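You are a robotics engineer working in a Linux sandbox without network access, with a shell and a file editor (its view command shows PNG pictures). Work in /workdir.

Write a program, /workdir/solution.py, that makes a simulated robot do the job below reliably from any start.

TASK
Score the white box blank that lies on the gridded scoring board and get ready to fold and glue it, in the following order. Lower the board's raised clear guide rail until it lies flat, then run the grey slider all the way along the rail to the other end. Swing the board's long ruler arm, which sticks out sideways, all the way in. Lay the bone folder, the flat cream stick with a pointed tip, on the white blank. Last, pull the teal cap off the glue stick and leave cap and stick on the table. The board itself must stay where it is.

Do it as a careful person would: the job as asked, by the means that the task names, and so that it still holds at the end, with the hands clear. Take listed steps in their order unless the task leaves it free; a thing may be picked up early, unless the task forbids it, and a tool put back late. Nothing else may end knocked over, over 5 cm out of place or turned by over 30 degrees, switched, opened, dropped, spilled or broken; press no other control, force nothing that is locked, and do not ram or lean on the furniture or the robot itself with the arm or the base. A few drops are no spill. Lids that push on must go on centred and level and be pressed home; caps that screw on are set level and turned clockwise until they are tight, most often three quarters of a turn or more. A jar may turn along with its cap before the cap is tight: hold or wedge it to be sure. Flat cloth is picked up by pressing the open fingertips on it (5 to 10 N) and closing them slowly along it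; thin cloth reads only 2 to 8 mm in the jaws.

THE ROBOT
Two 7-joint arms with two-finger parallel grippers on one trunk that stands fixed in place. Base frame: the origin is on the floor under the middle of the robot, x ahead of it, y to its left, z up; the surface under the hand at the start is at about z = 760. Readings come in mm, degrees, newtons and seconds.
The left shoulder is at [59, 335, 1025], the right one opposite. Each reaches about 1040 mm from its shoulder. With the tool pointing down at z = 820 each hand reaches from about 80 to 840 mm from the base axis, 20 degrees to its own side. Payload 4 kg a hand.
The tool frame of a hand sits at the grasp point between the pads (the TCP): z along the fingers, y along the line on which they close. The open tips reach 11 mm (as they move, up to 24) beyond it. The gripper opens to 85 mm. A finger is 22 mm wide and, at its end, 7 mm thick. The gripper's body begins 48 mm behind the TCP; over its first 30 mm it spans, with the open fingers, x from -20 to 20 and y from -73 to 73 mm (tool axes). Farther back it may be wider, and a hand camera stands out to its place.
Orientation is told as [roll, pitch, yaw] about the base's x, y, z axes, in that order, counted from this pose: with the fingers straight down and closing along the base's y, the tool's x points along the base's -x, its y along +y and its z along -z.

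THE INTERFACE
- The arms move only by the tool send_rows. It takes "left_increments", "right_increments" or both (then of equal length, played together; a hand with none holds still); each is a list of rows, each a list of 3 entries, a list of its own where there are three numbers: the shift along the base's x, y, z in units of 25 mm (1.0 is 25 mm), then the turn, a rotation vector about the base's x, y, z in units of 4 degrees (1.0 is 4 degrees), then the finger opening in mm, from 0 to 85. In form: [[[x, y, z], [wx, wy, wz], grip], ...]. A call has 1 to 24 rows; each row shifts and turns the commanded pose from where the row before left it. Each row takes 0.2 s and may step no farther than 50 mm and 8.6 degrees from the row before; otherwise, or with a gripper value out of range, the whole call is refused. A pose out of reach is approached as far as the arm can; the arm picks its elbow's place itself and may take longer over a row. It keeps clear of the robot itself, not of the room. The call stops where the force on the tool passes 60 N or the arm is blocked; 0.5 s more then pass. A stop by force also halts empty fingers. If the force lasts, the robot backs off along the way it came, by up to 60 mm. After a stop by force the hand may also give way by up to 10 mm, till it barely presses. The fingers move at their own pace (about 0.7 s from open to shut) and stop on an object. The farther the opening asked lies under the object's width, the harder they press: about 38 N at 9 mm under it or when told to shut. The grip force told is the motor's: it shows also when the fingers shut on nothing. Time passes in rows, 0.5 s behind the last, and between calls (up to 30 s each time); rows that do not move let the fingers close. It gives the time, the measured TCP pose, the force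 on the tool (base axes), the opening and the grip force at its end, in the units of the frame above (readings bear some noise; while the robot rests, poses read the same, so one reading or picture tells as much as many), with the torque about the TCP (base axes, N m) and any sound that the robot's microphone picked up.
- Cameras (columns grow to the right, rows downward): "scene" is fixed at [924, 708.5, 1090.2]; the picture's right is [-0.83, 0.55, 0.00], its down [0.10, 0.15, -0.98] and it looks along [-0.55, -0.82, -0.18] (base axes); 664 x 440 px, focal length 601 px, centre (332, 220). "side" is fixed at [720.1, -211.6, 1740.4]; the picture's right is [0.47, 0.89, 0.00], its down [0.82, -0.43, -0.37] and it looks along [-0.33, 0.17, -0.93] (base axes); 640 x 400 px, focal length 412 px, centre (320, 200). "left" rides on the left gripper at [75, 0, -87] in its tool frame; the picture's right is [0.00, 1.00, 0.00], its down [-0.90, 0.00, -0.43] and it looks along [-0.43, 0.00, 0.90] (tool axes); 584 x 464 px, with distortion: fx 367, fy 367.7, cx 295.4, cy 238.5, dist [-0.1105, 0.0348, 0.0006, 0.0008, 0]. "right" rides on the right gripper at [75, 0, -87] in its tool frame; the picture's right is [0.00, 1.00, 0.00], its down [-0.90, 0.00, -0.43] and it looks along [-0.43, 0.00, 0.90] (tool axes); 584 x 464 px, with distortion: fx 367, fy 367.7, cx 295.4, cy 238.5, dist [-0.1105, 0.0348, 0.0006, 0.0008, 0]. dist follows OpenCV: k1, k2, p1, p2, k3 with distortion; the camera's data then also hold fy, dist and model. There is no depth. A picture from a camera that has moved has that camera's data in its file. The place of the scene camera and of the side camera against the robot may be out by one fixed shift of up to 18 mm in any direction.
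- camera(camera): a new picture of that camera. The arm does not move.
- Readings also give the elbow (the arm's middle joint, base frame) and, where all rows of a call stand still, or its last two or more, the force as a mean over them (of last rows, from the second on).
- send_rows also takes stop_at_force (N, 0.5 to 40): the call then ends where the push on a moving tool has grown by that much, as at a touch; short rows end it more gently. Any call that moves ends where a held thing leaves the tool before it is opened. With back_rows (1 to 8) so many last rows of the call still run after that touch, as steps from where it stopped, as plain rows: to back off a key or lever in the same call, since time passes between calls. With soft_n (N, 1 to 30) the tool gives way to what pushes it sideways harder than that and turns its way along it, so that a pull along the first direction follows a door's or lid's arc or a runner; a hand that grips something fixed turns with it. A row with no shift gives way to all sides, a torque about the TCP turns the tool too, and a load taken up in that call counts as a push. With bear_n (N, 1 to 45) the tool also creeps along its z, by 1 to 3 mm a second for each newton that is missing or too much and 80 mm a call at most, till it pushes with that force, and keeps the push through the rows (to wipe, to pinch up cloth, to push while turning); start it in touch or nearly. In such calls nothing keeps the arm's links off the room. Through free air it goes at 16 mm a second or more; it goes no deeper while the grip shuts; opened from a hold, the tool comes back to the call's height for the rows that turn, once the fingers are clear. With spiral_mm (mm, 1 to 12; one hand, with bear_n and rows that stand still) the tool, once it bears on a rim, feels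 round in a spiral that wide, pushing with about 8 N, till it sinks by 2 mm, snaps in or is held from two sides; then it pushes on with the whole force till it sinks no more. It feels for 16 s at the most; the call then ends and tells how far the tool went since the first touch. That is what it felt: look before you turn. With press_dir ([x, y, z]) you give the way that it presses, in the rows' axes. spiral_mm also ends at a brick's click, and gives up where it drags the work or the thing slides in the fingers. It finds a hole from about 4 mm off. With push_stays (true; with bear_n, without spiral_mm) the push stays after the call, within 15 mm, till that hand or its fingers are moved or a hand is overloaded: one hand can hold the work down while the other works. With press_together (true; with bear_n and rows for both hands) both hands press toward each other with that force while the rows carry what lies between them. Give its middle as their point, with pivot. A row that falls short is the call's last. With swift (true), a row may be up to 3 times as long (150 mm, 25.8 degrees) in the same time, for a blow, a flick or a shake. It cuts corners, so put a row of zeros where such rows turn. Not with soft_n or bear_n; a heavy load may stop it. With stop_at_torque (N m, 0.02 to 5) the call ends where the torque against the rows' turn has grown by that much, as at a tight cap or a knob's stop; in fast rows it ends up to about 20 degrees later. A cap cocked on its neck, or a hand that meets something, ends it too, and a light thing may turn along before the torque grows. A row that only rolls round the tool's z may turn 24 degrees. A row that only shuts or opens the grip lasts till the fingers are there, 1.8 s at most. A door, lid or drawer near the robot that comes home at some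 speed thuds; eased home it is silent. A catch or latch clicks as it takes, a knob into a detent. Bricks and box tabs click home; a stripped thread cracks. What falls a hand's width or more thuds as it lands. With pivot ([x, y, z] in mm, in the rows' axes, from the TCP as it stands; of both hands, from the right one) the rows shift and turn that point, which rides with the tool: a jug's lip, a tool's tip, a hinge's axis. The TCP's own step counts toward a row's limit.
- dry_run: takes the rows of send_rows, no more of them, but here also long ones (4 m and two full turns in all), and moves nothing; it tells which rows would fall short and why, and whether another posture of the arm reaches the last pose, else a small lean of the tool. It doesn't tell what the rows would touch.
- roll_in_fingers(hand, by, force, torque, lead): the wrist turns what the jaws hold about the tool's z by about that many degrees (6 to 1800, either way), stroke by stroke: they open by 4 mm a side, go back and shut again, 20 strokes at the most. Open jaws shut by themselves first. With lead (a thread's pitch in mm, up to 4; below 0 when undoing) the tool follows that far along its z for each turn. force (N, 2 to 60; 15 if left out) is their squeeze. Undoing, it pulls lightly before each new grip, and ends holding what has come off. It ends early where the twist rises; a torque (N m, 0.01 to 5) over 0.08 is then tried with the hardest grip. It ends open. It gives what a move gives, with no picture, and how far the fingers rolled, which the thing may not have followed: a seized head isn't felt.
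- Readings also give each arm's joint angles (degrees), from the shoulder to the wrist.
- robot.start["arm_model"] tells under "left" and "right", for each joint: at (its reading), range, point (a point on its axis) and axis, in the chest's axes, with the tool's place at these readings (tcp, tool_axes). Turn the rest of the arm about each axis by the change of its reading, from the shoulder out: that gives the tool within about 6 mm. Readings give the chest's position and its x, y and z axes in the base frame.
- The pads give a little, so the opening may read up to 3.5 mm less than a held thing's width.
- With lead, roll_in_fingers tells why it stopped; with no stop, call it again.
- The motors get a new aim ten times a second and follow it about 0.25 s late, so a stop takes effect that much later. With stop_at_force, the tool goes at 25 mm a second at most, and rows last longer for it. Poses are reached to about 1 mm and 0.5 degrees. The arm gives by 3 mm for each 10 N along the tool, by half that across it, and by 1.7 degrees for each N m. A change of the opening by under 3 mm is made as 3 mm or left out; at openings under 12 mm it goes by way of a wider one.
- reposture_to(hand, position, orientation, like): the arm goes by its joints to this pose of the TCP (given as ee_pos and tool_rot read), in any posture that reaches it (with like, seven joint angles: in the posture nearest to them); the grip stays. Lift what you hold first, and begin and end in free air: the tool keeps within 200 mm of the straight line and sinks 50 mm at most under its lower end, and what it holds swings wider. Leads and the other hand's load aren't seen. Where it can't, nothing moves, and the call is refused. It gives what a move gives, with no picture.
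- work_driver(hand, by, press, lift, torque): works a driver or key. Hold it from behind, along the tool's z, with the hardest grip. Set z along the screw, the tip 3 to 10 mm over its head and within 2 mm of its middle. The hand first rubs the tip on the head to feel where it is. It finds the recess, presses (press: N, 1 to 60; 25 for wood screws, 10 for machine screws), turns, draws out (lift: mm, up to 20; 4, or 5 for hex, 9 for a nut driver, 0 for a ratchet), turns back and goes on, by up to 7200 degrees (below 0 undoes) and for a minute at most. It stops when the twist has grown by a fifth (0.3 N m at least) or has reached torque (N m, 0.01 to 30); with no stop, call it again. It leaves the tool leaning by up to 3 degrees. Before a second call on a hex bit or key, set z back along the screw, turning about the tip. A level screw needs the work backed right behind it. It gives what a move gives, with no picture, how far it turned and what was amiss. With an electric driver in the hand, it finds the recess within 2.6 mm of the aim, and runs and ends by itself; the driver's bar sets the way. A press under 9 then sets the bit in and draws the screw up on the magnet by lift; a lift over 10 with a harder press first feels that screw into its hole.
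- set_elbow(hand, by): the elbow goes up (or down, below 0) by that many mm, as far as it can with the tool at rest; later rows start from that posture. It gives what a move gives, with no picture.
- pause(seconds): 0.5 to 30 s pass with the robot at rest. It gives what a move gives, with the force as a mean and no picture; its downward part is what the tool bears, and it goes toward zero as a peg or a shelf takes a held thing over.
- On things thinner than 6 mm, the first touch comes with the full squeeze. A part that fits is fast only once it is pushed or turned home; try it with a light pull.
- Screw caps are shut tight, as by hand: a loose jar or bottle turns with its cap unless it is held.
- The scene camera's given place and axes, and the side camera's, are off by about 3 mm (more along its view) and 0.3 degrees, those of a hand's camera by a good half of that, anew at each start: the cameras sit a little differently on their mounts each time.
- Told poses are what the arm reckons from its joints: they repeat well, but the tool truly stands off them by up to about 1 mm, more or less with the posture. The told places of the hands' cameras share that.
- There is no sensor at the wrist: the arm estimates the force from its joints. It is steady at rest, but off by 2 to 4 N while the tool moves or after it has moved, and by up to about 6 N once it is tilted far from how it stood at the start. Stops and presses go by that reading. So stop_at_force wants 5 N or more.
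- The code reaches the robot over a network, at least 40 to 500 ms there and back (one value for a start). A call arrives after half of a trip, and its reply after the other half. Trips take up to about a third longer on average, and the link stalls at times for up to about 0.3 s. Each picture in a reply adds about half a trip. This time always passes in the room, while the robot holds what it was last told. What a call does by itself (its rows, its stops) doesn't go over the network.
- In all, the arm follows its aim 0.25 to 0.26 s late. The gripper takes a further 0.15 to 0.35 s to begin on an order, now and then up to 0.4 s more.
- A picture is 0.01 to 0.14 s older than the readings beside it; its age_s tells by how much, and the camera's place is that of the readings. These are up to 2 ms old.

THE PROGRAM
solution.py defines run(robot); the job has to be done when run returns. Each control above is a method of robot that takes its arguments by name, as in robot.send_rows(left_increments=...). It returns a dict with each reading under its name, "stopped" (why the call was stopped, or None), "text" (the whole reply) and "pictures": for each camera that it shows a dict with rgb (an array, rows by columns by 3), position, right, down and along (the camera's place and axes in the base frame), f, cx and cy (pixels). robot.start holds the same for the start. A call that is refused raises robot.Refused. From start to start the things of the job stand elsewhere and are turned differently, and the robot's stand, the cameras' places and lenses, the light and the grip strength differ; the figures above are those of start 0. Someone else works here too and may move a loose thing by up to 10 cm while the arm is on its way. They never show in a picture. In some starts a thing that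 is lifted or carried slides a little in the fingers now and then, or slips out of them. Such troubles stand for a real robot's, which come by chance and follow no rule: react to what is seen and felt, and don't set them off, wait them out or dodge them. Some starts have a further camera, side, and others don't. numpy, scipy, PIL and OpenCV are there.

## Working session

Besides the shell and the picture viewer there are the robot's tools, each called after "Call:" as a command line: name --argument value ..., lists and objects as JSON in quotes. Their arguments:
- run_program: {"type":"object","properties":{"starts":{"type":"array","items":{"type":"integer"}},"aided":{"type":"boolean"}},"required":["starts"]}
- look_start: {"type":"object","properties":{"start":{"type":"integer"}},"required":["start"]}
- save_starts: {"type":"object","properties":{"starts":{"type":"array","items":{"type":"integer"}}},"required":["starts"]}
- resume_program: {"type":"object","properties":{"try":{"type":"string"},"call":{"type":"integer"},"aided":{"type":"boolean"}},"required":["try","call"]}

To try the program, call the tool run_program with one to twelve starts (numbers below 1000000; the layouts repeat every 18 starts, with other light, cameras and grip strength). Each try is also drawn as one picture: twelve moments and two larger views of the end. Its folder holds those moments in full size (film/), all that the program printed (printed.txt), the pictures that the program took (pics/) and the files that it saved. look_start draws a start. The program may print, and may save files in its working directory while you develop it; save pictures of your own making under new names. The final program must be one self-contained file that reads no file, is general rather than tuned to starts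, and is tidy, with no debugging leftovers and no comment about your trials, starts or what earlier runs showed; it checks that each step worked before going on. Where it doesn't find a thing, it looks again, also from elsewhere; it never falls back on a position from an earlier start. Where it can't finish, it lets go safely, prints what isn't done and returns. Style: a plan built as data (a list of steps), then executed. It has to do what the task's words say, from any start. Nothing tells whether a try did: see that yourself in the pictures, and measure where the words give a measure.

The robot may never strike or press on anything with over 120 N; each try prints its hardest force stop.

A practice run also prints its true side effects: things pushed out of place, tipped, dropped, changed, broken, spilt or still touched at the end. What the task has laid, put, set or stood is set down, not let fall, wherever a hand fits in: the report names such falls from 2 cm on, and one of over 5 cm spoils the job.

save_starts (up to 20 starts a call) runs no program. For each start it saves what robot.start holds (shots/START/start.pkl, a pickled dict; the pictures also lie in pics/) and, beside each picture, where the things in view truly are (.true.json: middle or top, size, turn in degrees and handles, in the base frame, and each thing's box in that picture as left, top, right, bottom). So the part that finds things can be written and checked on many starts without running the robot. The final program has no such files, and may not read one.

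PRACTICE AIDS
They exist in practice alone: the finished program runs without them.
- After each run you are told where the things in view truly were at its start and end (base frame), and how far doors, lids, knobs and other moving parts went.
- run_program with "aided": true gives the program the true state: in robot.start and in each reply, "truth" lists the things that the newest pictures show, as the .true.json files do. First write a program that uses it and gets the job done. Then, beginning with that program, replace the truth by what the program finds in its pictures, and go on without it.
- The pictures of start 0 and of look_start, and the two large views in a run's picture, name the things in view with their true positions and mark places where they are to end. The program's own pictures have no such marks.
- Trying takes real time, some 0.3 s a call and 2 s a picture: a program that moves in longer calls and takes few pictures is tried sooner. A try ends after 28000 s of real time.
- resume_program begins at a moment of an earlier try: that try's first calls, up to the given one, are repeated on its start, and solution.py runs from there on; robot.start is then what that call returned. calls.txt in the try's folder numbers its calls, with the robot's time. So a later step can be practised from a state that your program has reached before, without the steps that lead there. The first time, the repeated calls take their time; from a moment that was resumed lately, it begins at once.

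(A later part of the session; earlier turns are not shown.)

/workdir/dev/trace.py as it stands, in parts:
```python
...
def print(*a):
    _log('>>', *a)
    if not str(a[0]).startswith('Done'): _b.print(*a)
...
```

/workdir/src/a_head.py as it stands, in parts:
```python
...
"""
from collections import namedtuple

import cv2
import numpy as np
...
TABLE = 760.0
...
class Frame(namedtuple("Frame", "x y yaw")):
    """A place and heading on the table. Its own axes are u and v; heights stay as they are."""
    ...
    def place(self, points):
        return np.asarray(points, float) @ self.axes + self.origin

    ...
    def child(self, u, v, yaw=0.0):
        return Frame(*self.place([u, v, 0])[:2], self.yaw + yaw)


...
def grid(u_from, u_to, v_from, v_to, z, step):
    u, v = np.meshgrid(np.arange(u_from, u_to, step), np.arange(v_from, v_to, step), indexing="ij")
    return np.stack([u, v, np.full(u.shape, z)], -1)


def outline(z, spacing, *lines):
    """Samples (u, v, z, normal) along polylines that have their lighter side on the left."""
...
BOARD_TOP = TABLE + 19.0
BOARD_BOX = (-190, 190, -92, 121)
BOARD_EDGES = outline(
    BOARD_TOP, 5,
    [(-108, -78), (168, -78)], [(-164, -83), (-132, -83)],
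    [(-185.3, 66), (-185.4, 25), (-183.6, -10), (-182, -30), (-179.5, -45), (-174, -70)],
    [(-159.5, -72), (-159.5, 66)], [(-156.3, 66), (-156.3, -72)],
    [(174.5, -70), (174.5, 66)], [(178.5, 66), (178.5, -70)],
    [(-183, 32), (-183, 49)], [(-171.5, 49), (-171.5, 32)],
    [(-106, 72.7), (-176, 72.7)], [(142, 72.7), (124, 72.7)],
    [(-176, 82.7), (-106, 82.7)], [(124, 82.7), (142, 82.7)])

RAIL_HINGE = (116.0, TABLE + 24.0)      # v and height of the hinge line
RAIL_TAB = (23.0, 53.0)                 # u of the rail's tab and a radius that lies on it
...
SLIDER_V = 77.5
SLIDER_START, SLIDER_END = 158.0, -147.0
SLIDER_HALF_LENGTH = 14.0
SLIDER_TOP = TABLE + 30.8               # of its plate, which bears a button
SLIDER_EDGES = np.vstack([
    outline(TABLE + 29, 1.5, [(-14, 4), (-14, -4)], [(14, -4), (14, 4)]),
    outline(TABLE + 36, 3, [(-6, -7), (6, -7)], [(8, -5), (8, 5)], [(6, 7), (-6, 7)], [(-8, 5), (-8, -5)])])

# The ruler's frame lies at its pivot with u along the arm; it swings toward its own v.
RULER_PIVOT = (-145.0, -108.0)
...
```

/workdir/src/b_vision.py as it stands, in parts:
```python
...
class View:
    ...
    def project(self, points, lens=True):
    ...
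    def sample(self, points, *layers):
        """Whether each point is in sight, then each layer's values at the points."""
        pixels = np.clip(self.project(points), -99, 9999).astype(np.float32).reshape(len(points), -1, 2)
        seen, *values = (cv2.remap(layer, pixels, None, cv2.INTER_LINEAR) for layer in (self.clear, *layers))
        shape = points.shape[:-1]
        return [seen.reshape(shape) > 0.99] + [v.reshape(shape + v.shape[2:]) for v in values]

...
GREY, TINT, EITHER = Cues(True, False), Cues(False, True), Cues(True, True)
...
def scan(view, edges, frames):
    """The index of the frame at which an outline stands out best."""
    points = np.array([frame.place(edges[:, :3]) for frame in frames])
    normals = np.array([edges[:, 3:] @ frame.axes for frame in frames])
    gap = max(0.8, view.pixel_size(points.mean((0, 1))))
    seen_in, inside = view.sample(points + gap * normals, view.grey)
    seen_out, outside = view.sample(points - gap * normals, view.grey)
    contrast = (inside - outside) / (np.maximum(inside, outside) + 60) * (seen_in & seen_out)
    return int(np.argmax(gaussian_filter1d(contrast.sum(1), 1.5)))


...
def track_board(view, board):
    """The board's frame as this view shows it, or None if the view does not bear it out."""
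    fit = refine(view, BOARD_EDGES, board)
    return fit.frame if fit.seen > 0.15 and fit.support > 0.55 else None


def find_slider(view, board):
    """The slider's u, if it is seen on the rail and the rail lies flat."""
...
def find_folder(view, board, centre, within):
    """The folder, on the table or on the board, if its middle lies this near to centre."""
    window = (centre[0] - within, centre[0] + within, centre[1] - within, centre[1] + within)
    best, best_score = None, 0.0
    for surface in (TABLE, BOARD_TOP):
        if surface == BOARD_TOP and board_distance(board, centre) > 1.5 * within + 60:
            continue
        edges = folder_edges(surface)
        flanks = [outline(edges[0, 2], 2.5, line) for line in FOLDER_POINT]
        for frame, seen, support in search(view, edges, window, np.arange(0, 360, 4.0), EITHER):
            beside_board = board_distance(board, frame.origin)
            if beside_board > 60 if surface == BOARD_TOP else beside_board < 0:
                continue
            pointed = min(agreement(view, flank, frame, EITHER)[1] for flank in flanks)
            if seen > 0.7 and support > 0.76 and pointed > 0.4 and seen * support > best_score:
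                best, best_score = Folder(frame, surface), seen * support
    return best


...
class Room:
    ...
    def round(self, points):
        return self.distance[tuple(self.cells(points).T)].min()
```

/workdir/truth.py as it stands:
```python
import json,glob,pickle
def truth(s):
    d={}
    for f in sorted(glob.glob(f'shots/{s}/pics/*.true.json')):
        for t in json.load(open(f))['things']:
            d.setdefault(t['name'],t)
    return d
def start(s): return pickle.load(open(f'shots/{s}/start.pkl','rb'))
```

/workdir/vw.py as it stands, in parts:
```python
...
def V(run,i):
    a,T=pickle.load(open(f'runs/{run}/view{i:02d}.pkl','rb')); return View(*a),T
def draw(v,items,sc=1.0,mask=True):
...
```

```bash
cd /workdir && ls; ls runs; ls runs/010_start105 | head -40; cat dev/e7.py; cat moved.py; cat vw.py; cat vt.py | head -40
```

```text
__pycache__
avg.py
build.sh
dev
geo.py
mont.py
moved.py
pics
runs
shots
solution.py
src
start0
t1.py
t10.py
t11.py
t2.py
t3.py
t4.py
t5.py
t6.py
t7.py
t8.py
t9.py
truth.py
v
vt.py
vw.py
002_start0
003_start0
004_start0
005_start0
006_start0
007_start0
008_start0
009_start0
009_start16
010_start101
010_start102
010_start103
010_start104
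010_start105
010_start106
010_start107
010_start109
011_start105
calls.txt
film
film.png
log.txt
pics
printed.txt
solution.py
view01.pkl
view02.pkl
view03.pkl
view04.pkl
view05.pkl
view06.pkl
view07.pkl
view08.pkl
view09.pkl
view10.pkl
view11.pkl
view12.pkl
view13.pkl
view14.pkl
view15.pkl
view16.pkl
view17.pkl
view18.pkl
view19.pkl
view20.pkl
view21.pkl

def run(robot):
    L, R = Hand(robot, 'left'), Hand(robot, 'right'); A = np.array
    def sh(t):
        for h in (L, R): print(t, h.side, h.pose.position, h.reading('joint angles'), h.reading('elbow'))
    sh('start')
    foot = A([535., 230, 760]); yaw = 30
    hp = holding_pose(foot, yaw)
    print(R.follow([hp.withdrawn(70).at_height(910)], 35)); sh('a')
    r = robot.set_elbow(hand='left', by=-100); L.reply = r; print(r['text'][:100]); sh('b')
    print(R.follow([hp.withdrawn(70).at_height(910)], 35)); sh('c')
import re,sys,glob
for f in sorted(sum((glob.glob(a+'/log.txt') for a in sys.argv[1:]),[])):
    last={}; lines=open(f).read().split('\n'); out=[]; lastview={}
    for i,l in enumerate(lines):
        if l.startswith('  view'):
            for n,c in re.findall(r'\|(folder|stick|board) (\[[^\]]*\])',l):
                c=eval(c)
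                if n in last and abs(c[0]-last[n][0])+abs(c[1]-last[n][1])>8:
                    between=[x for x in lines[lastview[n]:i] if x.startswith('  [')]
                    if n!='folder' or not any(re.search(r'op 2[0-3]\.',x) for x in between):
                        out.append(f"   {n} {last[n]}->{c} at {l[2:8]} after: "+' ; '.join(re.sub(r' (n=\d+|lean.*|\{.*\})','',x.strip()) for x in between[-3:]))
                last[n]=c; lastview[n]=i
        if l.startswith('>>') and 'Done' not in l or ('stopped' in l and 'TOUCH' not in l): out.append('   '+l[-200:])
    print(f[5:-8]); print('\n'.join(out[:int(6)]))
from vt import *
import pickle
def V(run,i):
    a,T=pickle.load(open(f'runs/{run}/view{i:02d}.pkl','rb')); return View(*a),T
def draw(v,items,sc=1.0,mask=True):
    im=v.rgb.copy()
    if mask: im[v.clear==0]=im[v.clear==0]*0.7+[50,0,0]
    im=cv2.resize(np.uint8(np.clip(im[...,::-1],0,255)),None,fx=sc,fy=sc,interpolation=cv2.INTER_CUBIC)
    for edges,frame,cues in items:
        seen,found,off=edge_offsets(v,edges,frame,3.0,cues); slack=1.0+0.7*v.pixel_size(frame.place(edges[:,:3].mean(0)))
        for p,s,f,o in zip(v.project(frame.place(edges[:,:3])),seen,found,off):
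            cv2.circle(im,tuple(np.int32((p+.5)*sc)),1,(255,0,0) if not s else (0,0,255) if not f else (0,160,0) if abs(o)<slack else (0,200,255),-1)
    return im
import sys,time
exec(open('src/a_head.py').read()+open('src/b_vision.py').read())
from truth import *
R0=np.diag([-1.,1.,-1.])
def ori(r): return Rotation.from_euler('xyz',r,degrees=True).as_matrix()@R0
def sview(st,h): return View(st['pictures'][h],np.array(st[h+'_ee_pos']),ori(st[h+'_tool_rot']),st[h+'_opening'])
def pview(p,op):
    # tool pose from the camera's
    Rc=np.array([p['right'],p['down'],p['along']]).T
    Tc=np.array([[0,1,0],[-0.902,0,-0.431],[-0.431,0,0.902]]).T
    R=Rc@Tc.T; return View(p,p['position']-R@[75,0,-87],R,op)
```

View /workdir/start0/pics/000_side.png

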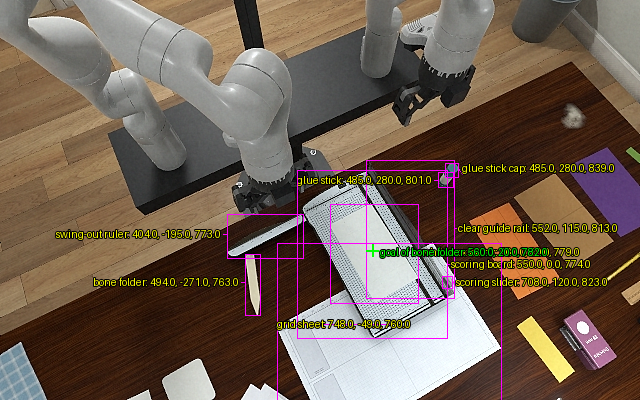

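```bash
cd /workdir && cat runs/011_start105/printed.txt | head -20; grep -n "left" runs/010_start105/log.txt | cut -c1-260 | head -50
```

```text
start left [534.7 229.5 945.2] [ 53.6  50.9  83.3  89.3 -50.8  85.2   1.4] [ 265.    70.2 1284.8]
start right [ 419.3 -429.7 1019.6] [-53.7  15.9 -48.2  98.7  12.5  70.5  92.7] [ 119.8 -424.1 1431.2]
the pose is out of reach
a left [534.7 229.5 945.2] [ 53.6  50.9  83.3  89.3 -50.8  85.2   1.4] [ 265.    70.2 1284.8]
a right [452.7 -72.2 956.5] [ 16.5  31.2 -52.1 105.4  61.6  68.8  62.3] [ 267.1 -276.9 1386.9]
time_s: 183.1
left_ee_pos: [535.0, 229.7, 945.4]
left_tool_rot: [0.2, 0.1, -149.9]
left_wrist_force:
b left [535.  229.7 945.4] [ 53.6  50.8  83.2  89.2 -50.8  85.2   1.4] [ 264.8   70.9 1286. ]
b right [452.7 -72.2 956.5] [ 16.5  31.2 -52.1 105.4  61.6  68.8  62.3] [ 267.1 -276.9 1386.9]
the pose is out of reach
c left [535.  229.7 945.4] [ 53.6  50.8  83.2  89.2 -50.8  85.2   1.4] [ 264.8   70.9 1286. ]
c right [452.8 -72.7 956.6] [ 16.4  31.2 -52.2 105.5  61.6  68.7  62.3] [ 267.  -276.9 1386.9]
2:  [7.2] left n=14  -> [519.9, -24.4, 1030.0] yaw 89.8 lean 0.2 op 85.3 F [-0.4, -0.5, -0.9] J7 44.0  []
3:  view01 left |folder [576, -473, 763] 94.0 |stick [535, 230, 801] -90.0 |cap [535, 230, 839] -90.0 |board [600, -50, 774] -90.0 |slider [758, 70, 823] 0.0 |ruler [454, -245, 773] 0.0
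6:  [12.9] left n=14  -> [626.3, 86.4, 884.9] yaw -0.5 lean -0.4 op 0.0 F [0.7, 0.9, -0.2] J7 139.2  []
7:  [18.6] left n=24 {'stop_at_force': 9} -> [624.5, 26.3, 838.8] yaw -0.4 lean -0.0 op 0.0 F [-1.3, 0.1, 0.3] J7 134.9  []
8:  [20.6] left n=6 {'stop_at_force': 9} -> [623.6, 18.2, 818.8] yaw -0.4 lean 0.3 op 0.0 F [-0.2, 0.5, 0.3] J7 133.8  []
9:  [24.0] left n=13 {'stop_at_force': 5} -> [623.7, 18.3, 807.1] yaw -0.4 lean 0.3 op 0.0 F [-0.9, -0.9, 0.4] J7 133.5 stopped in row 13 (left hand): TOUCH []
10:  [25.6] left n=3  -> [624.1, 17.6, 910.4] yaw -0.4 lean 0.4 op 0.0 F [0.9, 0.2, -1.6] J7 136.7  []
11:  [29.3] left n=14  -> [651.0, 16.0, 953.7] yaw 89.7 lean -0.1 op 85.0 F [-0.7, -1.0, -1.6] J7 56.6  []
12:  view02 left |folder [576, -473, 763] 94.0 |stick [535, 230, 801] -90.0 |cap [535, 230, 839] -90.0 |board [600, -50, 774] -90.0 |slider [758, 27, 788] 0.0 |ruler [454, -246, 773] 0.0
16:  [36.4] left n=17  -> [779.5, 25.6, 836.3] yaw -0.6 lean 19.8 op 0.0 F [0.3, 1.3, -0.9] J7 175.6  []
17:  [38.1] left n=4 {'stop_at_force': 9} -> [779.8, 25.4, 816.3] yaw -0.0 lean 20.1 op 0.0 F [-0.6, 0.1, 1.4] J7 175.4  []
18:  [39.2] left n=1 {'stop_at_force': 9} -> [779.5, 24.7, 816.2] yaw -0.5 lean 19.9 op 0.0 F [-0.7, -0.4, -0.2] J7 175.5  []
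19:  [44.9] left n=24 {'stop_at_force': 9} -> [671.4, 25.4, 812.8] yaw -0.0 lean 20.1 op 0.0 F [1.4, -0.1, -0.4] J7 170.3  []
20:  [50.6] left n=24 {'stop_at_force': 9} -> [554.9, 25.7, 813.6] yaw -0.5 lean 20.1 op 0.0 F [1.0, -1.0, 0.4] J7 152.6  []
21:  [54.9] left n=16 {'stop_at_force': 9} -> [476.6, 26.2, 812.7] yaw -0.0 lean 19.9 op 0.0 F [1.4, -0.4, -1.1] J7 147.8  []
22:  [56.6] left n=4 {'stop_at_force': 9} -> [471.8, 27.5, 813.5] yaw -0.4 lean 20.1 op 0.0 F [1.2, -0.9, 0.2] J7 147.5  []
23:  [57.9] left n=2  -> [479.5, 26.6, 837.6] yaw -0.5 lean 19.8 op 0.0 F [0.6, 0.9, -3.0] J7 147.5  []
24:  [59.4] left n=3  -> [479.9, 26.7, 910.6] yaw -0.4 lean 20.0 op 0.0 F [-0.1, 0.8, -1.0] J7 146.8  []
25:  [63.3] left n=15  -> [513.3, -7.1, 955.4] yaw 90.0 lean -0.2 op 85.3 F [-1.4, 0.3, -2.1] J7 76.5  []
26:  view03 left |folder [576, -473, 763] 94.0 |stick [535, 230, 801] -90.0 |cap [535, 230, 839] -90.0 |board [600, -50, 774] -90.0 |slider [456, 28, 788] 302.7 |ruler [454, -246, 773] -0.0
29:  [68.3] left n=17  -> [477.0, 25.4, 833.5] yaw -0.5 lean 20.2 op 0.0 F [0.4, -1.0, 0.5] J7 148.5  []
30:  [70.0] left n=4 {'stop_at_force': 9} -> [477.6, 25.6, 814.5] yaw -0.5 lean 19.7 op 0.0 F [-0.4, -1.3, -0.4] J7 148.6  []
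31:  [71.0] left n=1 {'stop_at_force': 9} -> [477.1, 24.7, 813.7] yaw -0.5 lean 20.2 op 0.0 F [0.2, -0.6, 0.2] J7 148.5  []
32:  [72.3] left n=2 {'stop_at_force': 9} -> [474.0, 26.6, 813.4] yaw -0.0 lean 20.2 op 0.0 F [-0.3, -2.3, -0.6] J7 147.8  []
33:  [74.0] left n=4 {'stop_at_force': 9} -> [470.0, 25.1, 812.9] yaw -0.5 lean 19.8 op 0.0 F [2.1, 0.0, -0.2] J7 147.7  []
34:  [75.3] left n=2  -> [476.5, 25.3, 838.2] yaw -0.6 lean 19.8 op 0.0 F [0.1, -1.7, -1.3] J7 147.4  []
35:  [76.8] left n=3  -> [476.2, 25.0, 910.0] yaw -0.5 lean 19.8 op 0.0 F [1.0, -0.8, -1.3] J7 146.5  []
36:  [80.7] left n=15  -> [512.9, -8.4, 954.6] yaw 89.8 lean 0.4 op 85.3 F [-0.4, -0.2, -1.7] J7 75.9  []
37:  view04 left |folder [576, -473, 763] 94.0 |stick [535, 230, 801] -90.0 |cap [535, 230, 839] -90.0 |board [600, -50, 774] -90.0 |slider [453, 28, 787] 305.0 |ruler [454, -246, 773] -0.0
41:  [85.1] left n=14  -> [420.1, 430.0, 1019.4] yaw 90.1 lean -0.1 op 85.3 F [-0.9, -0.6, -1.8] J7 124.2  []
103:  [175.7] left n=14  -> [604.7, 289.3, 1029.5] yaw 180.0 lean 0.0 op 85.3 F [-1.0, -0.4, -0.9] J7 25.9  []
104:  view16 left |folder [611, -37, 782] -179.0 |stick [535, 230, 801] -90.0 |cap [535, 230, 839] -90.0 |board [600, -50, 774] -90.0 |slider [453, 28, 787] 305.0 |ruler [542, -163, 773] 88.0
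109:  [178.7] left n=6  -> [534.7, 229.7, 944.9] yaw 210.2 lean -0.1 op 85.3 F [1.0, 0.8, 0.0] J7 1.4  []
113:  [187.3] left n=6  -> [640.7, 230.4, 989.6] yaw 179.7 lean 0.4 op 85.3 F [-3.0, 1.1, -0.6] J7 18.3  []
114:  view17 left |folder [611, -37, 782] -179.0 |stick [535, 230, 801] -90.0 |cap [535, 230, 839] -90.0 |board [600, -50, 774] -90.0 |slider [453, 28, 787] 305.0 |ruler [542, -163, 773] 88.0
119:  [190.2] left n=6  -> [533.9, 230.0, 945.4] yaw 210.0 lean 0.0 op 85.3 F [-0.1, -0.1, 0.8] J7 1.6  []
123:  [199.1] left n=6  -> [640.4, 230.8, 989.9] yaw 180.0 lean 0.0 op 85.3 F [-1.9, -0.8, -0.4] J7 17.9  []
124:  view18 left |folder [611, -37, 782] -179.0 |stick [535, 230, 801] -90.0 |cap [535, 230, 839] -90.0 |board [600, -50, 774] -90.0 |slider [453, 28, 787] 305.0 |ruler [542, -163, 773] 88.0
129:  [201.9] left n=6  -> [534.8, 230.2, 945.4] yaw 209.8 lean -0.0 op 85.3 F [-0.3, -1.2, 0.6] J7 1.6  []
133:  [210.7] left n=6  -> [639.8, 231.6, 989.7] yaw 180.1 lean -0.3 op 85.3 F [-1.9, 0.7, -1.0] J7 18.4  []
134:  view19 left |folder [611, -37, 782] -179.0 |stick [535, 230, 801] -90.0 |cap [535, 230, 839] -90.0 |board [600, -50, 774] -90.0 |slider [453, 28, 787] 305.0 |ruler [542, -163, 773] 88.0
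139:  [213.7] left n=6  -> [535.0, 229.4, 945.6] yaw 209.9 lean -0.0 op 85.3 F [-1.3, -0.5, 0.2] J7 1.6  []
143:  [222.4] left n=6  -> [640.7, 231.0, 989.8] yaw 179.8 lean 0.1 op 85.3 F [-1.9, -0.5, -1.2] J7 17.8  []
144:  view20 left |folder [611, -37, 782] -179.0 |stick [535, 230, 801] -90.0 |cap [535, 230, 839] -90.0 |board [600, -50, 774] -90.0 |slider [453, 28, 787] 305.0 |ruler [542, -163, 773] 88.0
149:  [225.2] left n=6  -> [535.2, 230.0, 944.8] yaw 210.0 lean 0.0 op 85.3 F [-3.1, -1.0, 0.7] J7 1.2  []
153:  [234.1] left n=6  -> [639.1, 230.9, 990.1] yaw 180.1 lean 0.2 op 85.3 F [-1.9, 0.5, -1.4] J7 17.8  []
154:  view21 left |folder [611, -37, 782] -179.0 |stick [535, 230, 801] -90.0 |cap [535, 230, 839] -90.0 |board [600, -50, 774] -90.0 |slider [453, 28, 787] 305.0 |ruler [542, -163, 773] 88.0
159:  [237.1] left n=6  -> [534.5, 229.7, 945.2] yaw 209.9 lean -0.2 op 85.3 F [-0.9, 0.7, 0.6] J7 0.7  []
```

View /workdir/runs/010_start105/film.png

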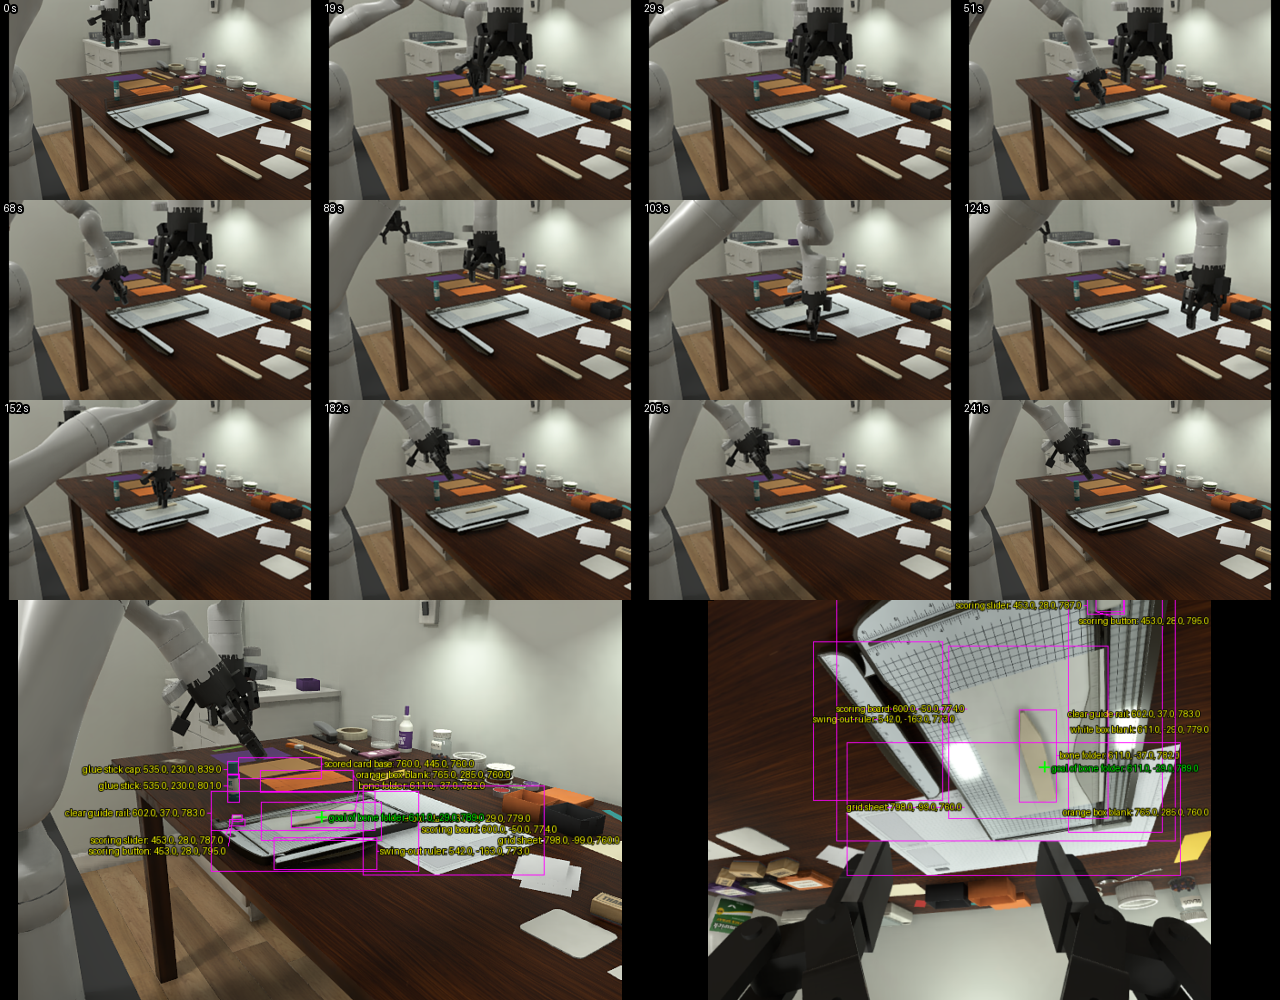

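```bash
cd /workdir && cat > t12.py <<'E'
from vw import *
import glob,re
rows=[]
for f in sorted(glob.glob('runs/009*/log.txt')+glob.glob('runs/01*/log.txt')):
    L=open(f).read().split('\n'); run=f.split('/')[1]
    cur=None
    for l in L:
        m=re.match(r'  view(\d+)',l)
        if m: cur=int(m.group(1))
        if 'find_slider' in l:
            v,T=V(run,cur)
            if 'scoring slider' not in T: continue
            b=T['scoring board']; B=Frame(b['centre'][0],b['centre'][1],b['yaw']+90)
            B2=track_board(v,B)
            tr=158-T['scoring slider']['now']
            r=find_slider(v,B2)
            print(run,cur,'true %.1f'%tr,'read',None if r is None else '%.1f  err %.1f'%(r,r-tr),'board err',np.round(np.array(B2)-B,1))
E
python3 t12.py
```

```text
010_start101 2 true 158.0 read 155.8  err -2.2 board err [ 2.7  1.9 -0.1]
010_start101 3 true -144.9 read -145.4  err -0.5 board err [0.4 1.5 0. ]
010_start101 4 true -147.0 read -147.6  err -0.6 board err [0.  1.2 0.3]
010_start102 2 true 158.0 read 156.6  err -1.4 board err [-3.   0.6 -0.4]
010_start102 3 true -142.0 read -143.2  err -1.2 board err [ 0.7 -0.9 -0.5]
010_start102 4 true -147.0 read -148.4  err -1.4 board err [ 0.3 -0.8 -0.4]
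010_start103 2 true 158.0 read 156.0  err -2.0 board err [ 4.6 -1.6 -0. ]
010_start103 3 true -141.4 read -141.8  err -0.4 board err [ 3.7 -2.1 -0.1]
010_start103 4 true -147.0 read -147.6  err -0.6 board err [ 3.3 -1.9 -0. ]
010_start104 2 true 158.0 read 156.6  err -1.4 board err [ 0.4 -0.2 -0.4]
010_start104 3 true -145.5 read -146.6  err -1.1 board err [ 1.5 -1.3 -0.4]
010_start105 2 true 158.0 read 156.0  err -2.0 board err [ 1.1 -1.3 -0.3]
010_start105 3 true -144.7 read -145.4  err -0.7 board err [ 0.5 -2.9 -0.4]
010_start105 4 true -147.0 read -147.8  err -0.8 board err [ 0.2 -3.  -0.3]
010_start106 2 true 158.0 read 156.2  err -1.8 board err [ 2.8  2.7 -0.4]
010_start106 3 true -143.7 read -145.0  err -1.3 board err [ 3.5  1.6 -0.5]
010_start106 4 true -144.7 read -145.8  err -1.1 board err [ 3.5  1.1 -0.4]
010_start106 5 true -147.0 read -148.0  err -1.0 board err [ 3.4  1.8 -0.4]
010_start107 2 true 158.0 read 156.0  err -2.0 board err [ 3.8 -1.1 -0.1]
010_start107 3 true -142.5 read -143.0  err -0.5 board err [ 1.6 -1.4 -0. ]
010_start107 4 true -147.0 read -147.4  err -0.4 board err [ 1.8 -1.3  0.2]
010_start109 2 true 158.0 read 156.0  err -2.0 board err [ 0.5  1.8 -0.3]
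010_start109 3 true -145.7 read -146.6  err -0.9 board err [ 0.5 -0.8 -0.5]
```

```bash
cd /workdir && cp -r src src_v1 && python3 - <<'E'
import re
def sub(path, old, new):
    s=open(path).read(); assert s.count(old)==1,(path,old,s.count(old)); open(path,'w').write(s.replace(old,new))
# ---- head
sub('src/a_head.py','from collections import namedtuple\n','from collections import namedtuple\nfrom functools import partial\n')
sub('src/a_head.py','''SLIDER_HALF_LENGTH = 14.0
''','''SLIDER_HALF_LENGTH = 13.0
''')
sub('src/a_head.py','''    outline(TABLE + 36, 3, [(-6, -7), (6, -7)], [(8, -5), (8, 5)], [(6, 7), (-6, 7)], [(-8, 5), (-8, -5)])])
''','''    outline(TABLE + 36, 3, [(-6, -7), (6, -7)], [(8, -5), (8, 5)], [(6, 7), (-6, 7)], [(-8, 5), (-8, -5)])])
SLIDER_EDGES[:, 0] -= 0.9               # these edges lie a little off the plate's middle
''')
# ---- vision
sub('src/b_vision.py','pointed > 0.4','pointed > 0.5')
sub('src/b_vision.py','''    contrast = (inside - outside) / (np.maximum(inside, outside) + 60) * (seen_in & seen_out)
''','''    contrast = np.tanh(4 * (inside - outside) / (np.maximum(inside, outside) + 60)) * (seen_in & seen_out)
''')
E
sed -i "s#runs/009\*/log.txt#runs/009*/printed.txt#" t12.py; head -12 runs/009_start0/printed.txt | cut -c1-200; ls runs/009_start0 | head -30; grep -n "find_slider" runs/009*/*.txt | cut -c1-150
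```

```text
  [3.5] right n=14  -> [419.6, -431.1, 1019.7] yaw -90.0 lean -0.3 op 85.3 F [-1.5, -0.3, 0.3] J7 102.2  []
  [7.2] left n=14  -> [519.8, -24.9, 1030.5] yaw 90.0 lean 0.3 op 85.3 F [-1.7, 1.3, -1.1] J7 44.2  []
  view01 left | clear guide rail: [552.0, 115.0, 813.0] 91.0 | scoring slider: [708.0, 120.0, 823.0] 0.0 | swing-out ruler: [404.0, -195.0, 773.0] 0.0 | bone folder: [494.0, -271.0, 763.0] -17.0 | glu
     find_board -> F(549.6,-0.6,-0.2) (1.1s)
Done: find the scoring board
  [12.5] left n=14  -> [573.3, 138.1, 882.2] yaw -0.1 lean -0.1 op 0.0 F [-1.0, 0.6, -1.4] J7 136.8  []
  [18.2] left n=24 {'stop_at_force': 9} -> [573.0, 77.9, 835.7] yaw 0.0 lean -0.1 op 0.0 F [-2.6, 1.3, -0.5] J7 131.0  []
  [20.0] left n=5 {'stop_at_force': 9} -> [572.9, 70.5, 819.4] yaw 0.0 lean -0.1 op 0.0 F [-1.2, 1.3, -1.4] J7 130.0  []
  [23.1] left n=13 {'stop_at_force': 5} -> [572.6, 70.6, 807.2] yaw 0.0 lean -0.1 op 0.0 F [0.1, 0.9, -0.4] J7 129.6 stopped in row 11 (left hand): the force on the tool changed by as much as was aske
  [24.6] left n=3  -> [572.5, 70.6, 910.4] yaw 0.0 lean -0.1 op 0.0 F [-1.4, -0.1, -1.3] J7 133.2  []
  [28.3] left n=14  -> [644.1, 43.5, 953.6] yaw 89.4 lean 0.2 op 85.3 F [-0.7, -1.3, -0.4] J7 58.1  []
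  view02 left | clear guide rail: [552.0, 87.0, 783.0] -0.0 | scoring slider: [708.0, 77.0, 788.0] 0.0 | swing-out ruler: [404.0, -195.0, 773.0] 0.0 | bone folder: [494.0, -271.0, 763.0] -17.0 | glue 
calls.txt
film
film.png
pics
printed.txt
solution.py
view01.pkl
view02.pkl
view03.pkl
view04.pkl
view05.pkl
view06.pkl
view07.pkl
view08.pkl
view09.pkl
view10.pkl
view11.pkl
view12.pkl
view13.pkl
view14.pkl
view15.pkl
view16.pkl
view17.pkl
view18.pkl
view19.pkl
view20.pkl
view21.pkl
view22.pkl
runs/009_start0/printed.txt:14:     find_slider -> 156.20 (0.1s)
runs/009_start0/printed.txt:28:     find_slider -> -148.00 (0.1s)
runs/009_start16/printed.txt:14:     find_slider -> 156.00 (0.1s)
runs/009_start16/printed.txt:28:     find_slider -> -144.80 (0.1s)
runs/009_start16/printed.txt:39:     find_slider -> -147.80 (0.1s)
```

```bash
cd /workdir && grep -n "find_slider" runs/00[2-8]*/*.txt runs/010*/log.txt | awk '{print $1,$4}' | grep -v -- "-14" | head -30; sed -i "s#glob.glob('runs/009\*/printed.txt')#glob.glob('runs/009*/printed.txt')#" t12.py; python3 t12.py | cut -c1-60
```

```text
runs/010_start101/log.txt:14: 155.60
runs/010_start102/log.txt:14: 149.60
runs/010_start103/log.txt:14: 156.00
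runs/010_start104/log.txt:14: 156.60
runs/010_start105/log.txt:14: 156.00
runs/010_start106/log.txt:14: 156.20
runs/010_start107/log.txt:14: 156.00
runs/010_start109/log.txt:14: 156.00
009_start0 2 true 158.0 read 157.2  err -0.8 board err [-0.2
009_start0 3 true -147.0 read -147.2  err -0.2 board err [-0
009_start16 2 true 158.0 read 157.0  err -1.0 board err [ 1.
009_start16 3 true -143.9 read -144.0  err -0.1 board err [ 
009_start16 4 true -147.0 read -147.0  err -0.0 board err [ 
010_start101 2 true 158.0 read 156.6  err -1.4 board err [ 2
010_start101 3 true -144.9 read -144.8  err 0.1 board err [0
010_start101 4 true -147.0 read -147.0  err -0.0 board err [
010_start102 2 true 158.0 read 157.8  err -0.2 board err [-3
010_start102 3 true -142.0 read -142.6  err -0.6 board err [
010_start102 4 true -147.0 read -147.6  err -0.6 board err [
010_start103 2 true 158.0 read 156.8  err -1.2 board err [ 4
010_start103 3 true -141.4 read -141.0  err 0.4 board err [ 
010_start103 4 true -147.0 read -147.0  err -0.0 board err [
010_start104 2 true 158.0 read 157.6  err -0.4 board err [ 0
010_start104 3 true -145.5 read -145.8  err -0.3 board err [
010_start105 2 true 158.0 read 157.2  err -0.8 board err [ 1
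010_start105 3 true -144.7 read -144.8  err -0.1 board err [
010_start105 4 true -147.0 read -147.0  err -0.0 board err [
010_start106 2 true 158.0 read 157.2  err -0.8 board err [ 2
010_start106 3 true -143.7 read -144.2  err -0.5 board err [
010_start106 4 true -144.7 read -145.0  err -0.3 board err [
010_start106 5 true -147.0 read -147.2  err -0.2 board err [
010_start107 2 true 158.0 read 157.0  err -1.0 board err [ 3
010_start107 3 true -142.5 read -142.2  err 0.3 board err [ 
010_start107 4 true -147.0 read -146.4  err 0.6 board err [ 
010_start109 2 true 158.0 read 157.0  err -1.0 board err [ 0
010_start109 3 true -145.7 read -146.0  err -0.3 board err [
```

```bash
cd /workdir && cat > t13.py <<'E'
from vw import *
import glob,re
rng=np.random.default_rng(0)
pat=sys.argv[1:] or ['runs/009*/printed.txt','runs/01*/log.txt']
for f in sorted(sum((glob.glob(p) for p in pat),[])):
    L=open(f).read().split('\n'); run=f.split('/')[1]
    cur=None
    for l in L:
        m=re.match(r'  view(\d+)',l)
        if m: cur=int(m.group(1))
        if 'find_slider' in l:
            v,T=V(run,cur)
            if 'scoring slider' not in T: continue
            b=T['scoring board']; B=Frame(b['centre'][0],b['centre'][1],b['yaw']+90)
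            B2=track_board(v,B)
            tr=158-T['scoring slider']['now']
            rs=[find_slider(v,B2.child(0,dv)) for dv in np.arange(-2,2.1,0.5)]
            if any(r is None or abs(r-tr)>1.6 for r in rs): print(run,cur,'true %.1f'%tr,[None if r is None else round(r-tr,1) for r in rs])
E
python3 t13.py | sed 's/np.float64//g'; cat > t14.py <<'E'
from vw import *
ims=[]
for run,i in [('010_start102',2),('010_start102',4),('010_start103',2),('010_start107',4)]:
    v,T=V(run,i); b=T['scoring board']; B=track_board(v,Frame(b['centre'][0],b['centre'][1],b['yaw']+90)); u=158-T['scoring slider']['now']
    F=B.child(u,SLIDER_V); im=draw(v,[(SLIDER_EDGES,F,GREY)],5,False); c=np.int32(v.project(F.place([0,0,790]))*5)
    ims.append(im[c[1]-150:c[1]+150,c[0]-200:c[0]+200])
cv2.imwrite('v/a.png',np.vstack([np.hstack(ims[:2]),np.hstack(ims[2:])]))
E
python3 t14.py
```

```text
010_start102 3 true -142.0 [(-0.6), None, (-0.6), (-0.6), (-0.6), (-0.6), (-0.6), (-0.6), (-0.8)]
010_start102 4 true -147.0 [(-0.4), None, (-0.6), (-0.6), (-0.6), (-0.6), (-0.6), (-0.6), (-0.6)]
010_start103 3 true -141.4 [None, None, None, (0.4), (0.4), (0.6), (0.6), (0.8), (0.8)]
010_start103 4 true -147.0 [None, None, (-0.0), (-0.0), (-0.0), (-0.0), (-0.0), (-0.0), (-0.0)]
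010_start105 2 true 158.0 [(-1.0), (-1.0), (-1.0), (-0.8), (-0.8), (-0.8), (-0.8), None, None]
010_start106 2 true 158.0 [None, None, (-0.8), (-0.8), (-0.8), (-1.0), (-1.0), (-1.0), (-1.0)]
010_start106 3 true -143.7 [(-0.3), (-0.3), (-0.5), (-0.5), (-0.5), (-0.5), (-0.5), (-0.7), None]
010_start107 4 true -147.0 [None, None, None, None, (0.6), (0.6), (0.6), (0.6), (0.6)]
```

View /workdir/v/a.png

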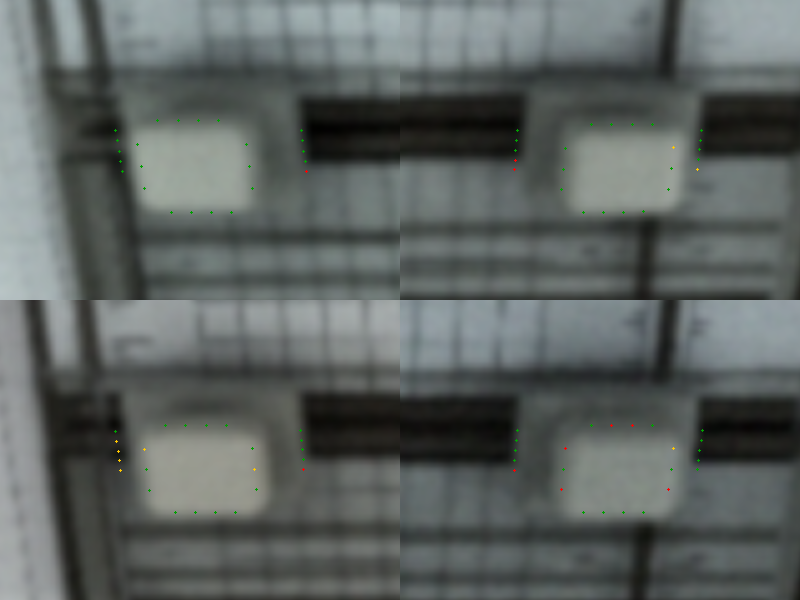

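```bash
cd /workdir && cat > t15.py <<'E'
from vw import *
import glob,re
acc={}
for f in sorted(glob.glob('runs/009*/printed.txt')+glob.glob('runs/01*/log.txt')):
    L=open(f).read().split('\n'); run=f.split('/')[1]
    for l in L:
        m=re.match(r'  view(\d+)',l)
        if m: cur=int(m.group(1))
        if 'find_slider' in l:
            v,T=V(run,cur)
            b=T['scoring board']; B=track_board(v,Frame(b['centre'][0],b['centre'][1],b['yaw']+90))
            u=158-T['scoring slider']['now']; F=B.child(u,SLIDER_V)
            for z in (790.8,798):
                _,g=v.sample(F.place(grid(-25,25,-20,20,z,0.1)),v.grey); acc.setdefault((u>0,z),[]).append(g/np.percentile(g,97))
ims=[]
for k in sorted(acc):
    im=cv2.cvtColor(np.uint8(np.clip(np.mean(acc[k],0).T*230,0,255)),cv2.COLOR_GRAY2BGR)
    for a in range(-25,25,5): cv2.line(im,((a+25)*10,0),((a+25)*10,12 if a else 400),(0,0,255)); 
    for a in range(-20,20,5): cv2.line(im,(0,(a+20)*10),(12 if a else 500,(a+20)*10),(0,0,255))
    cv2.putText(im,str(k),(20,390),0,0.5,(0,255,255)); ims.append(im)
    g=np.mean(acc[k],0); d=np.gradient(g[:,170:210].mean(1)); 
    from scipy.signal import find_peaks
    print(k,'u edges',[(round(i/10-25,1),round(d[i]*100,1)) for i in find_peaks(abs(d),height=0.004)[0]])
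    d=np.gradient(g[210:290].mean(0)); print('   v edges',[(round(i/10-20,1),round(d[i]*100,1)) for i in find_peaks(abs(d),height=0.004)[0]])
    d=np.gradient(g[400:440].mean(0) if not k[0] else g[50:90].mean(0)); print('   groove v edges',[(round(i/10-20,1),round(d[i]*100,1)) for i in find_peaks(abs(d),height=0.008)[0]])
cv2.imwrite('v/a.png',np.vstack([np.hstack(ims[:2]),np.hstack(ims[2:])]))
E
python3 t15.py | sed 's/np.float[0-9]*//g'
```

```text
(False, 790.8) u edges [((-13.5), (2.9)), ((-11.6), (1.5)), ((4.8), (-1.0)), ((7.1), (-1.3)), ((13.0), (-1.8))]
   v edges [((-19.1), (-0.6)), ((-18.6), (-0.5)), ((-15.3), (-1.6)), ((-14.5), (-1.4)), ((-14.0), (-1.3)), ((-12.1), (0.8)), ((-11.9), (0.8)), ((-11.6), (0.9)), ((-8.2), (-0.6)), ((-5.8), (0.9)), ((-5.3), (0.8)), ((-3.5), (1.3)), ((10.2), (-1.9)), ((10.5), (-2.0)), ((13.9), (1.1)), ((14.2), (1.1)), ((18.5), (-0.8)), ((19.0), (-0.6))]
   groove v edges [((-19.0), (-1.1)), ((-13.9), (-2.0)), ((-9.7), (-2.0)), ((1.1), (2.1)), ((6.8), (1.0)), ((11.4), (-1.6)), ((14.1), (1.3)), ((14.4), (1.4)), ((17.6), (-1.2)), ((18.0), (-1.2))]
(False, 798) u edges [((-11.4), (1.4)), ((-9.7), (1.8)), ((6.6), (-1.2)), ((8.9), (-1.3)), ((14.3), (-0.6))]
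   v edges [((-19.9), (-0.5)), ((-18.0), (-1.6)), ((-17.1), (-1.3)), ((-16.7), (-1.2)), ((-14.8), (0.8)), ((-14.3), (0.9)), ((-11.1), (-0.6)), ((-8.7), (0.9)), ((-8.2), (0.8)), ((-6.5), (1.4)), ((7.1), (-2.2)), ((10.4), (1.1)), ((10.8), (1.1)), ((14.8), (-0.8)), ((15.4), (-0.5)), ((17.1), (1.0)), ((17.5), (1.2))]
   groove v edges [((-17.1), (-2.1)), ((-16.6), (-2.1)), ((-12.7), (-1.9)), ((-12.5), (-1.9)), ((-2.0), (2.0)), ((3.5), (1.0)), ((7.7), (-1.6)), ((8.0), (-1.7)), ((10.8), (1.4)), ((14.3), (-1.3)), ((17.4), (1.1))]
(True, 790.8) u edges [((-15.9), (1.9)), ((-15.2), (1.8)), ((-9.7), (1.4)), ((10.8), (-2.7)), ((13.6), (0.6)), ((23.6), (2.7))]
   v edges [((-19.0), (-0.7)), ((-17.3), (-0.6)), ((-14.4), (-1.4)), ((-14.1), (-1.3)), ((-12.5), (0.7)), ((-12.1), (0.7)), ((-11.7), (0.6)), ((-8.6), (-0.5)), ((-6.5), (1.1)), ((-6.1), (1.1)), ((-4.6), (1.0)), ((-4.0), (1.2)), ((9.2), (-1.6)), ((10.0), (-1.9)), ((10.9), (-1.6)), ((11.2), (-1.7)), ((13.6), (1.2)), ((14.3), (1.4)), ((15.4), (0.5)), ((18.5), (-1.0)), ((18.8), (-1.0))]
   groove v edges [((-19.2), (-1.4)), ((-18.7), (-1.1)), ((-15.0), (-1.4)), ((-14.4), (-1.5)), ((-11.0), (-1.0)), ((-10.1), (-2.0)), ((-9.3), (-1.1)), ((0.8), (1.9)), ((1.2), (2.0)), ((10.9), (-1.4)), ((11.3), (-1.4)), ((13.9), (1.5)), ((14.6), (1.3)), ((17.4), (-0.9)), ((17.6), (-0.8))]
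(True, 798) u edges [((-22.3), (-0.5)), ((-21.8), (-0.5)), ((-21.5), (-0.5)), ((-17.4), (0.5)), ((-11.2), (1.5)), ((-10.5), (1.2)), ((7.5), (-2.0)), ((8.1), (-1.9)), ((14.0), (0.6)), ((17.9), (-0.7)), ((21.2), (2.9))]
   v edges [((-19.4), (-0.9)), ((-17.2), (-1.4)), ((-14.4), (0.4)), ((-11.4), (-0.4)), ((-9.5), (0.8)), ((-9.2), (0.8)), ((-8.7), (0.8)), ((-8.4), (0.8)), ((-6.9), (1.2)), ((6.5), (-2.0)), ((8.4), (-0.9)), ((10.0), (1.0)), ((10.6), (1.2)), ((11.0), (1.2)), ((11.8), (0.6)), ((14.8), (-0.8)), ((15.1), (-0.8)), ((15.4), (-0.8)), ((16.5), (0.6)), ((17.3), (0.9)), ((17.7), (1.0))]
   groove v edges [((-17.5), (-1.5)), ((-17.1), (-1.5)), ((-16.8), (-1.4)), ((-13.9), (-0.8)), ((-13.2), (-1.4)), ((-2.3), (1.3)), ((-2.0), (1.3)), ((7.4), (-1.2)), ((7.8), (-1.2)), ((10.4), (1.4)), ((10.9), (1.3)), ((17.1), (1.1)), ((17.4), (1.0)), ((17.8), (1.0)), ((19.2), (-1.3)), ((19.6), (-1.5))]
```

View /workdir/v/a.png

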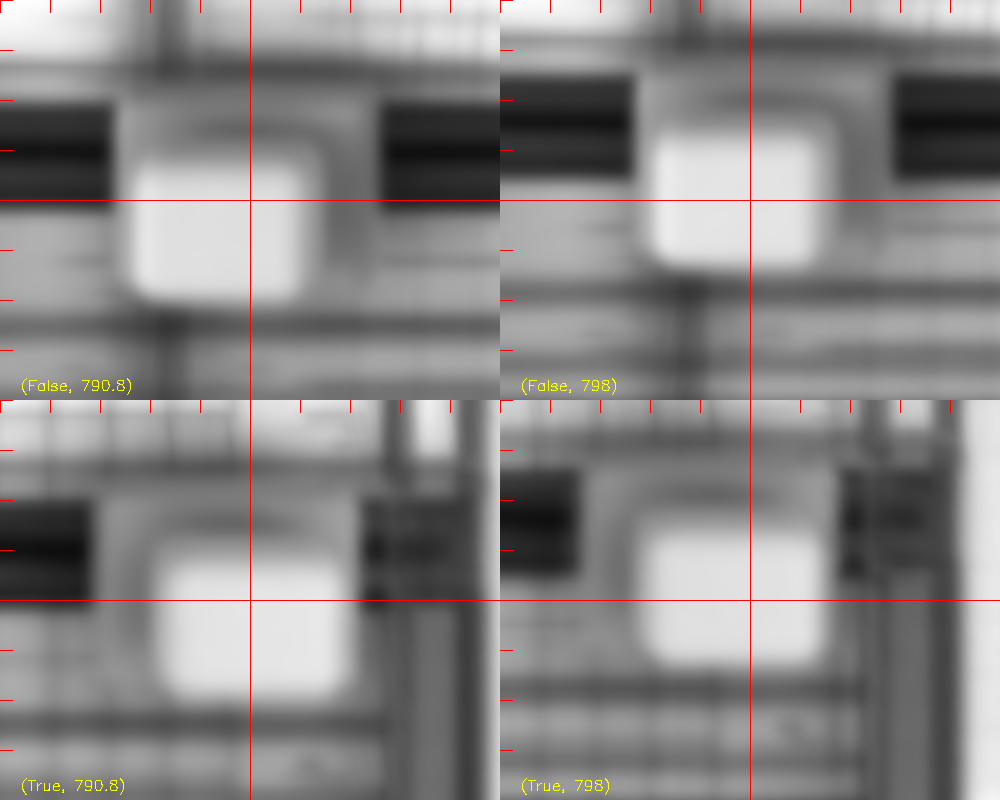

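```bash
cd /workdir && python3 - <<'E'
s=open('src/a_head.py').read()
a=s.index('BOARD_EDGES = outline('); b=s.index('RAIL_HINGE =')
s=s[:a]+'''BOARD_EDGES = outline(
    BOARD_TOP, 5,
    [(-107, -78), (169, -78)], [(-163, -83), (-131, -83)],
    [(-184.1, 66), (-184.2, 25), (-182.4, -10), (-180.8, -30), (-178.3, -45), (-172.8, -70)],
    [(-158.3, -72), (-158.3, 66)], [(-155.1, 66), (-155.1, -72)],
    [(175.7, -70), (175.7, 66)], [(179.7, 66), (179.7, -70)],
    [(-181.8, 32), (-181.8, 49)], [(-170.3, 49), (-170.3, 32)],
    [(-105, 72.7), (-175, 72.7)], [(143, 72.7), (125, 72.7)],
    [(-175, 82.7), (-105, 82.7)], [(125, 82.7), (143, 82.7)])

'''+s[b:]
a=s.index('SLIDER_HALF_LENGTH ='); b=s.index("# The ruler's frame lies")
s=s[:a]+'''SLIDER_HALF_LENGTH = 13.4
SLIDER_TOP = TABLE + 30.8               # of its plate, which bears a button
SLIDER_EDGES = np.vstack([
    outline(TABLE + 27, 1.2, [(-13.4, 1), (-13.4, -6)], [(13.4, -6), (13.4, 1)]),
    outline(TABLE + 38, 3, [(-6, -6.8), (6, -6.8)], [(8.9, -4), (8.9, 4)],
            [(6, 6.8), (-6, 6.8)], [(-8.9, 4), (-8.9, -4)])])

'''+s[b:]
open('src/a_head.py','w').write(s)
E
python3 t12.py | awk '{print $1,$2,$4,$8,$11,$12,$13,$14}' | column -c 200; python3 t13.py | sed 's/np.float64//g'
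```

```text
010_start102 2 true 158.0 [(-6.6), (-6.6), (-6.6), (-6.6), (-6.6), (-6.6), (-6.6), (-6.6), (-6.6)]bash: column: command not found
```

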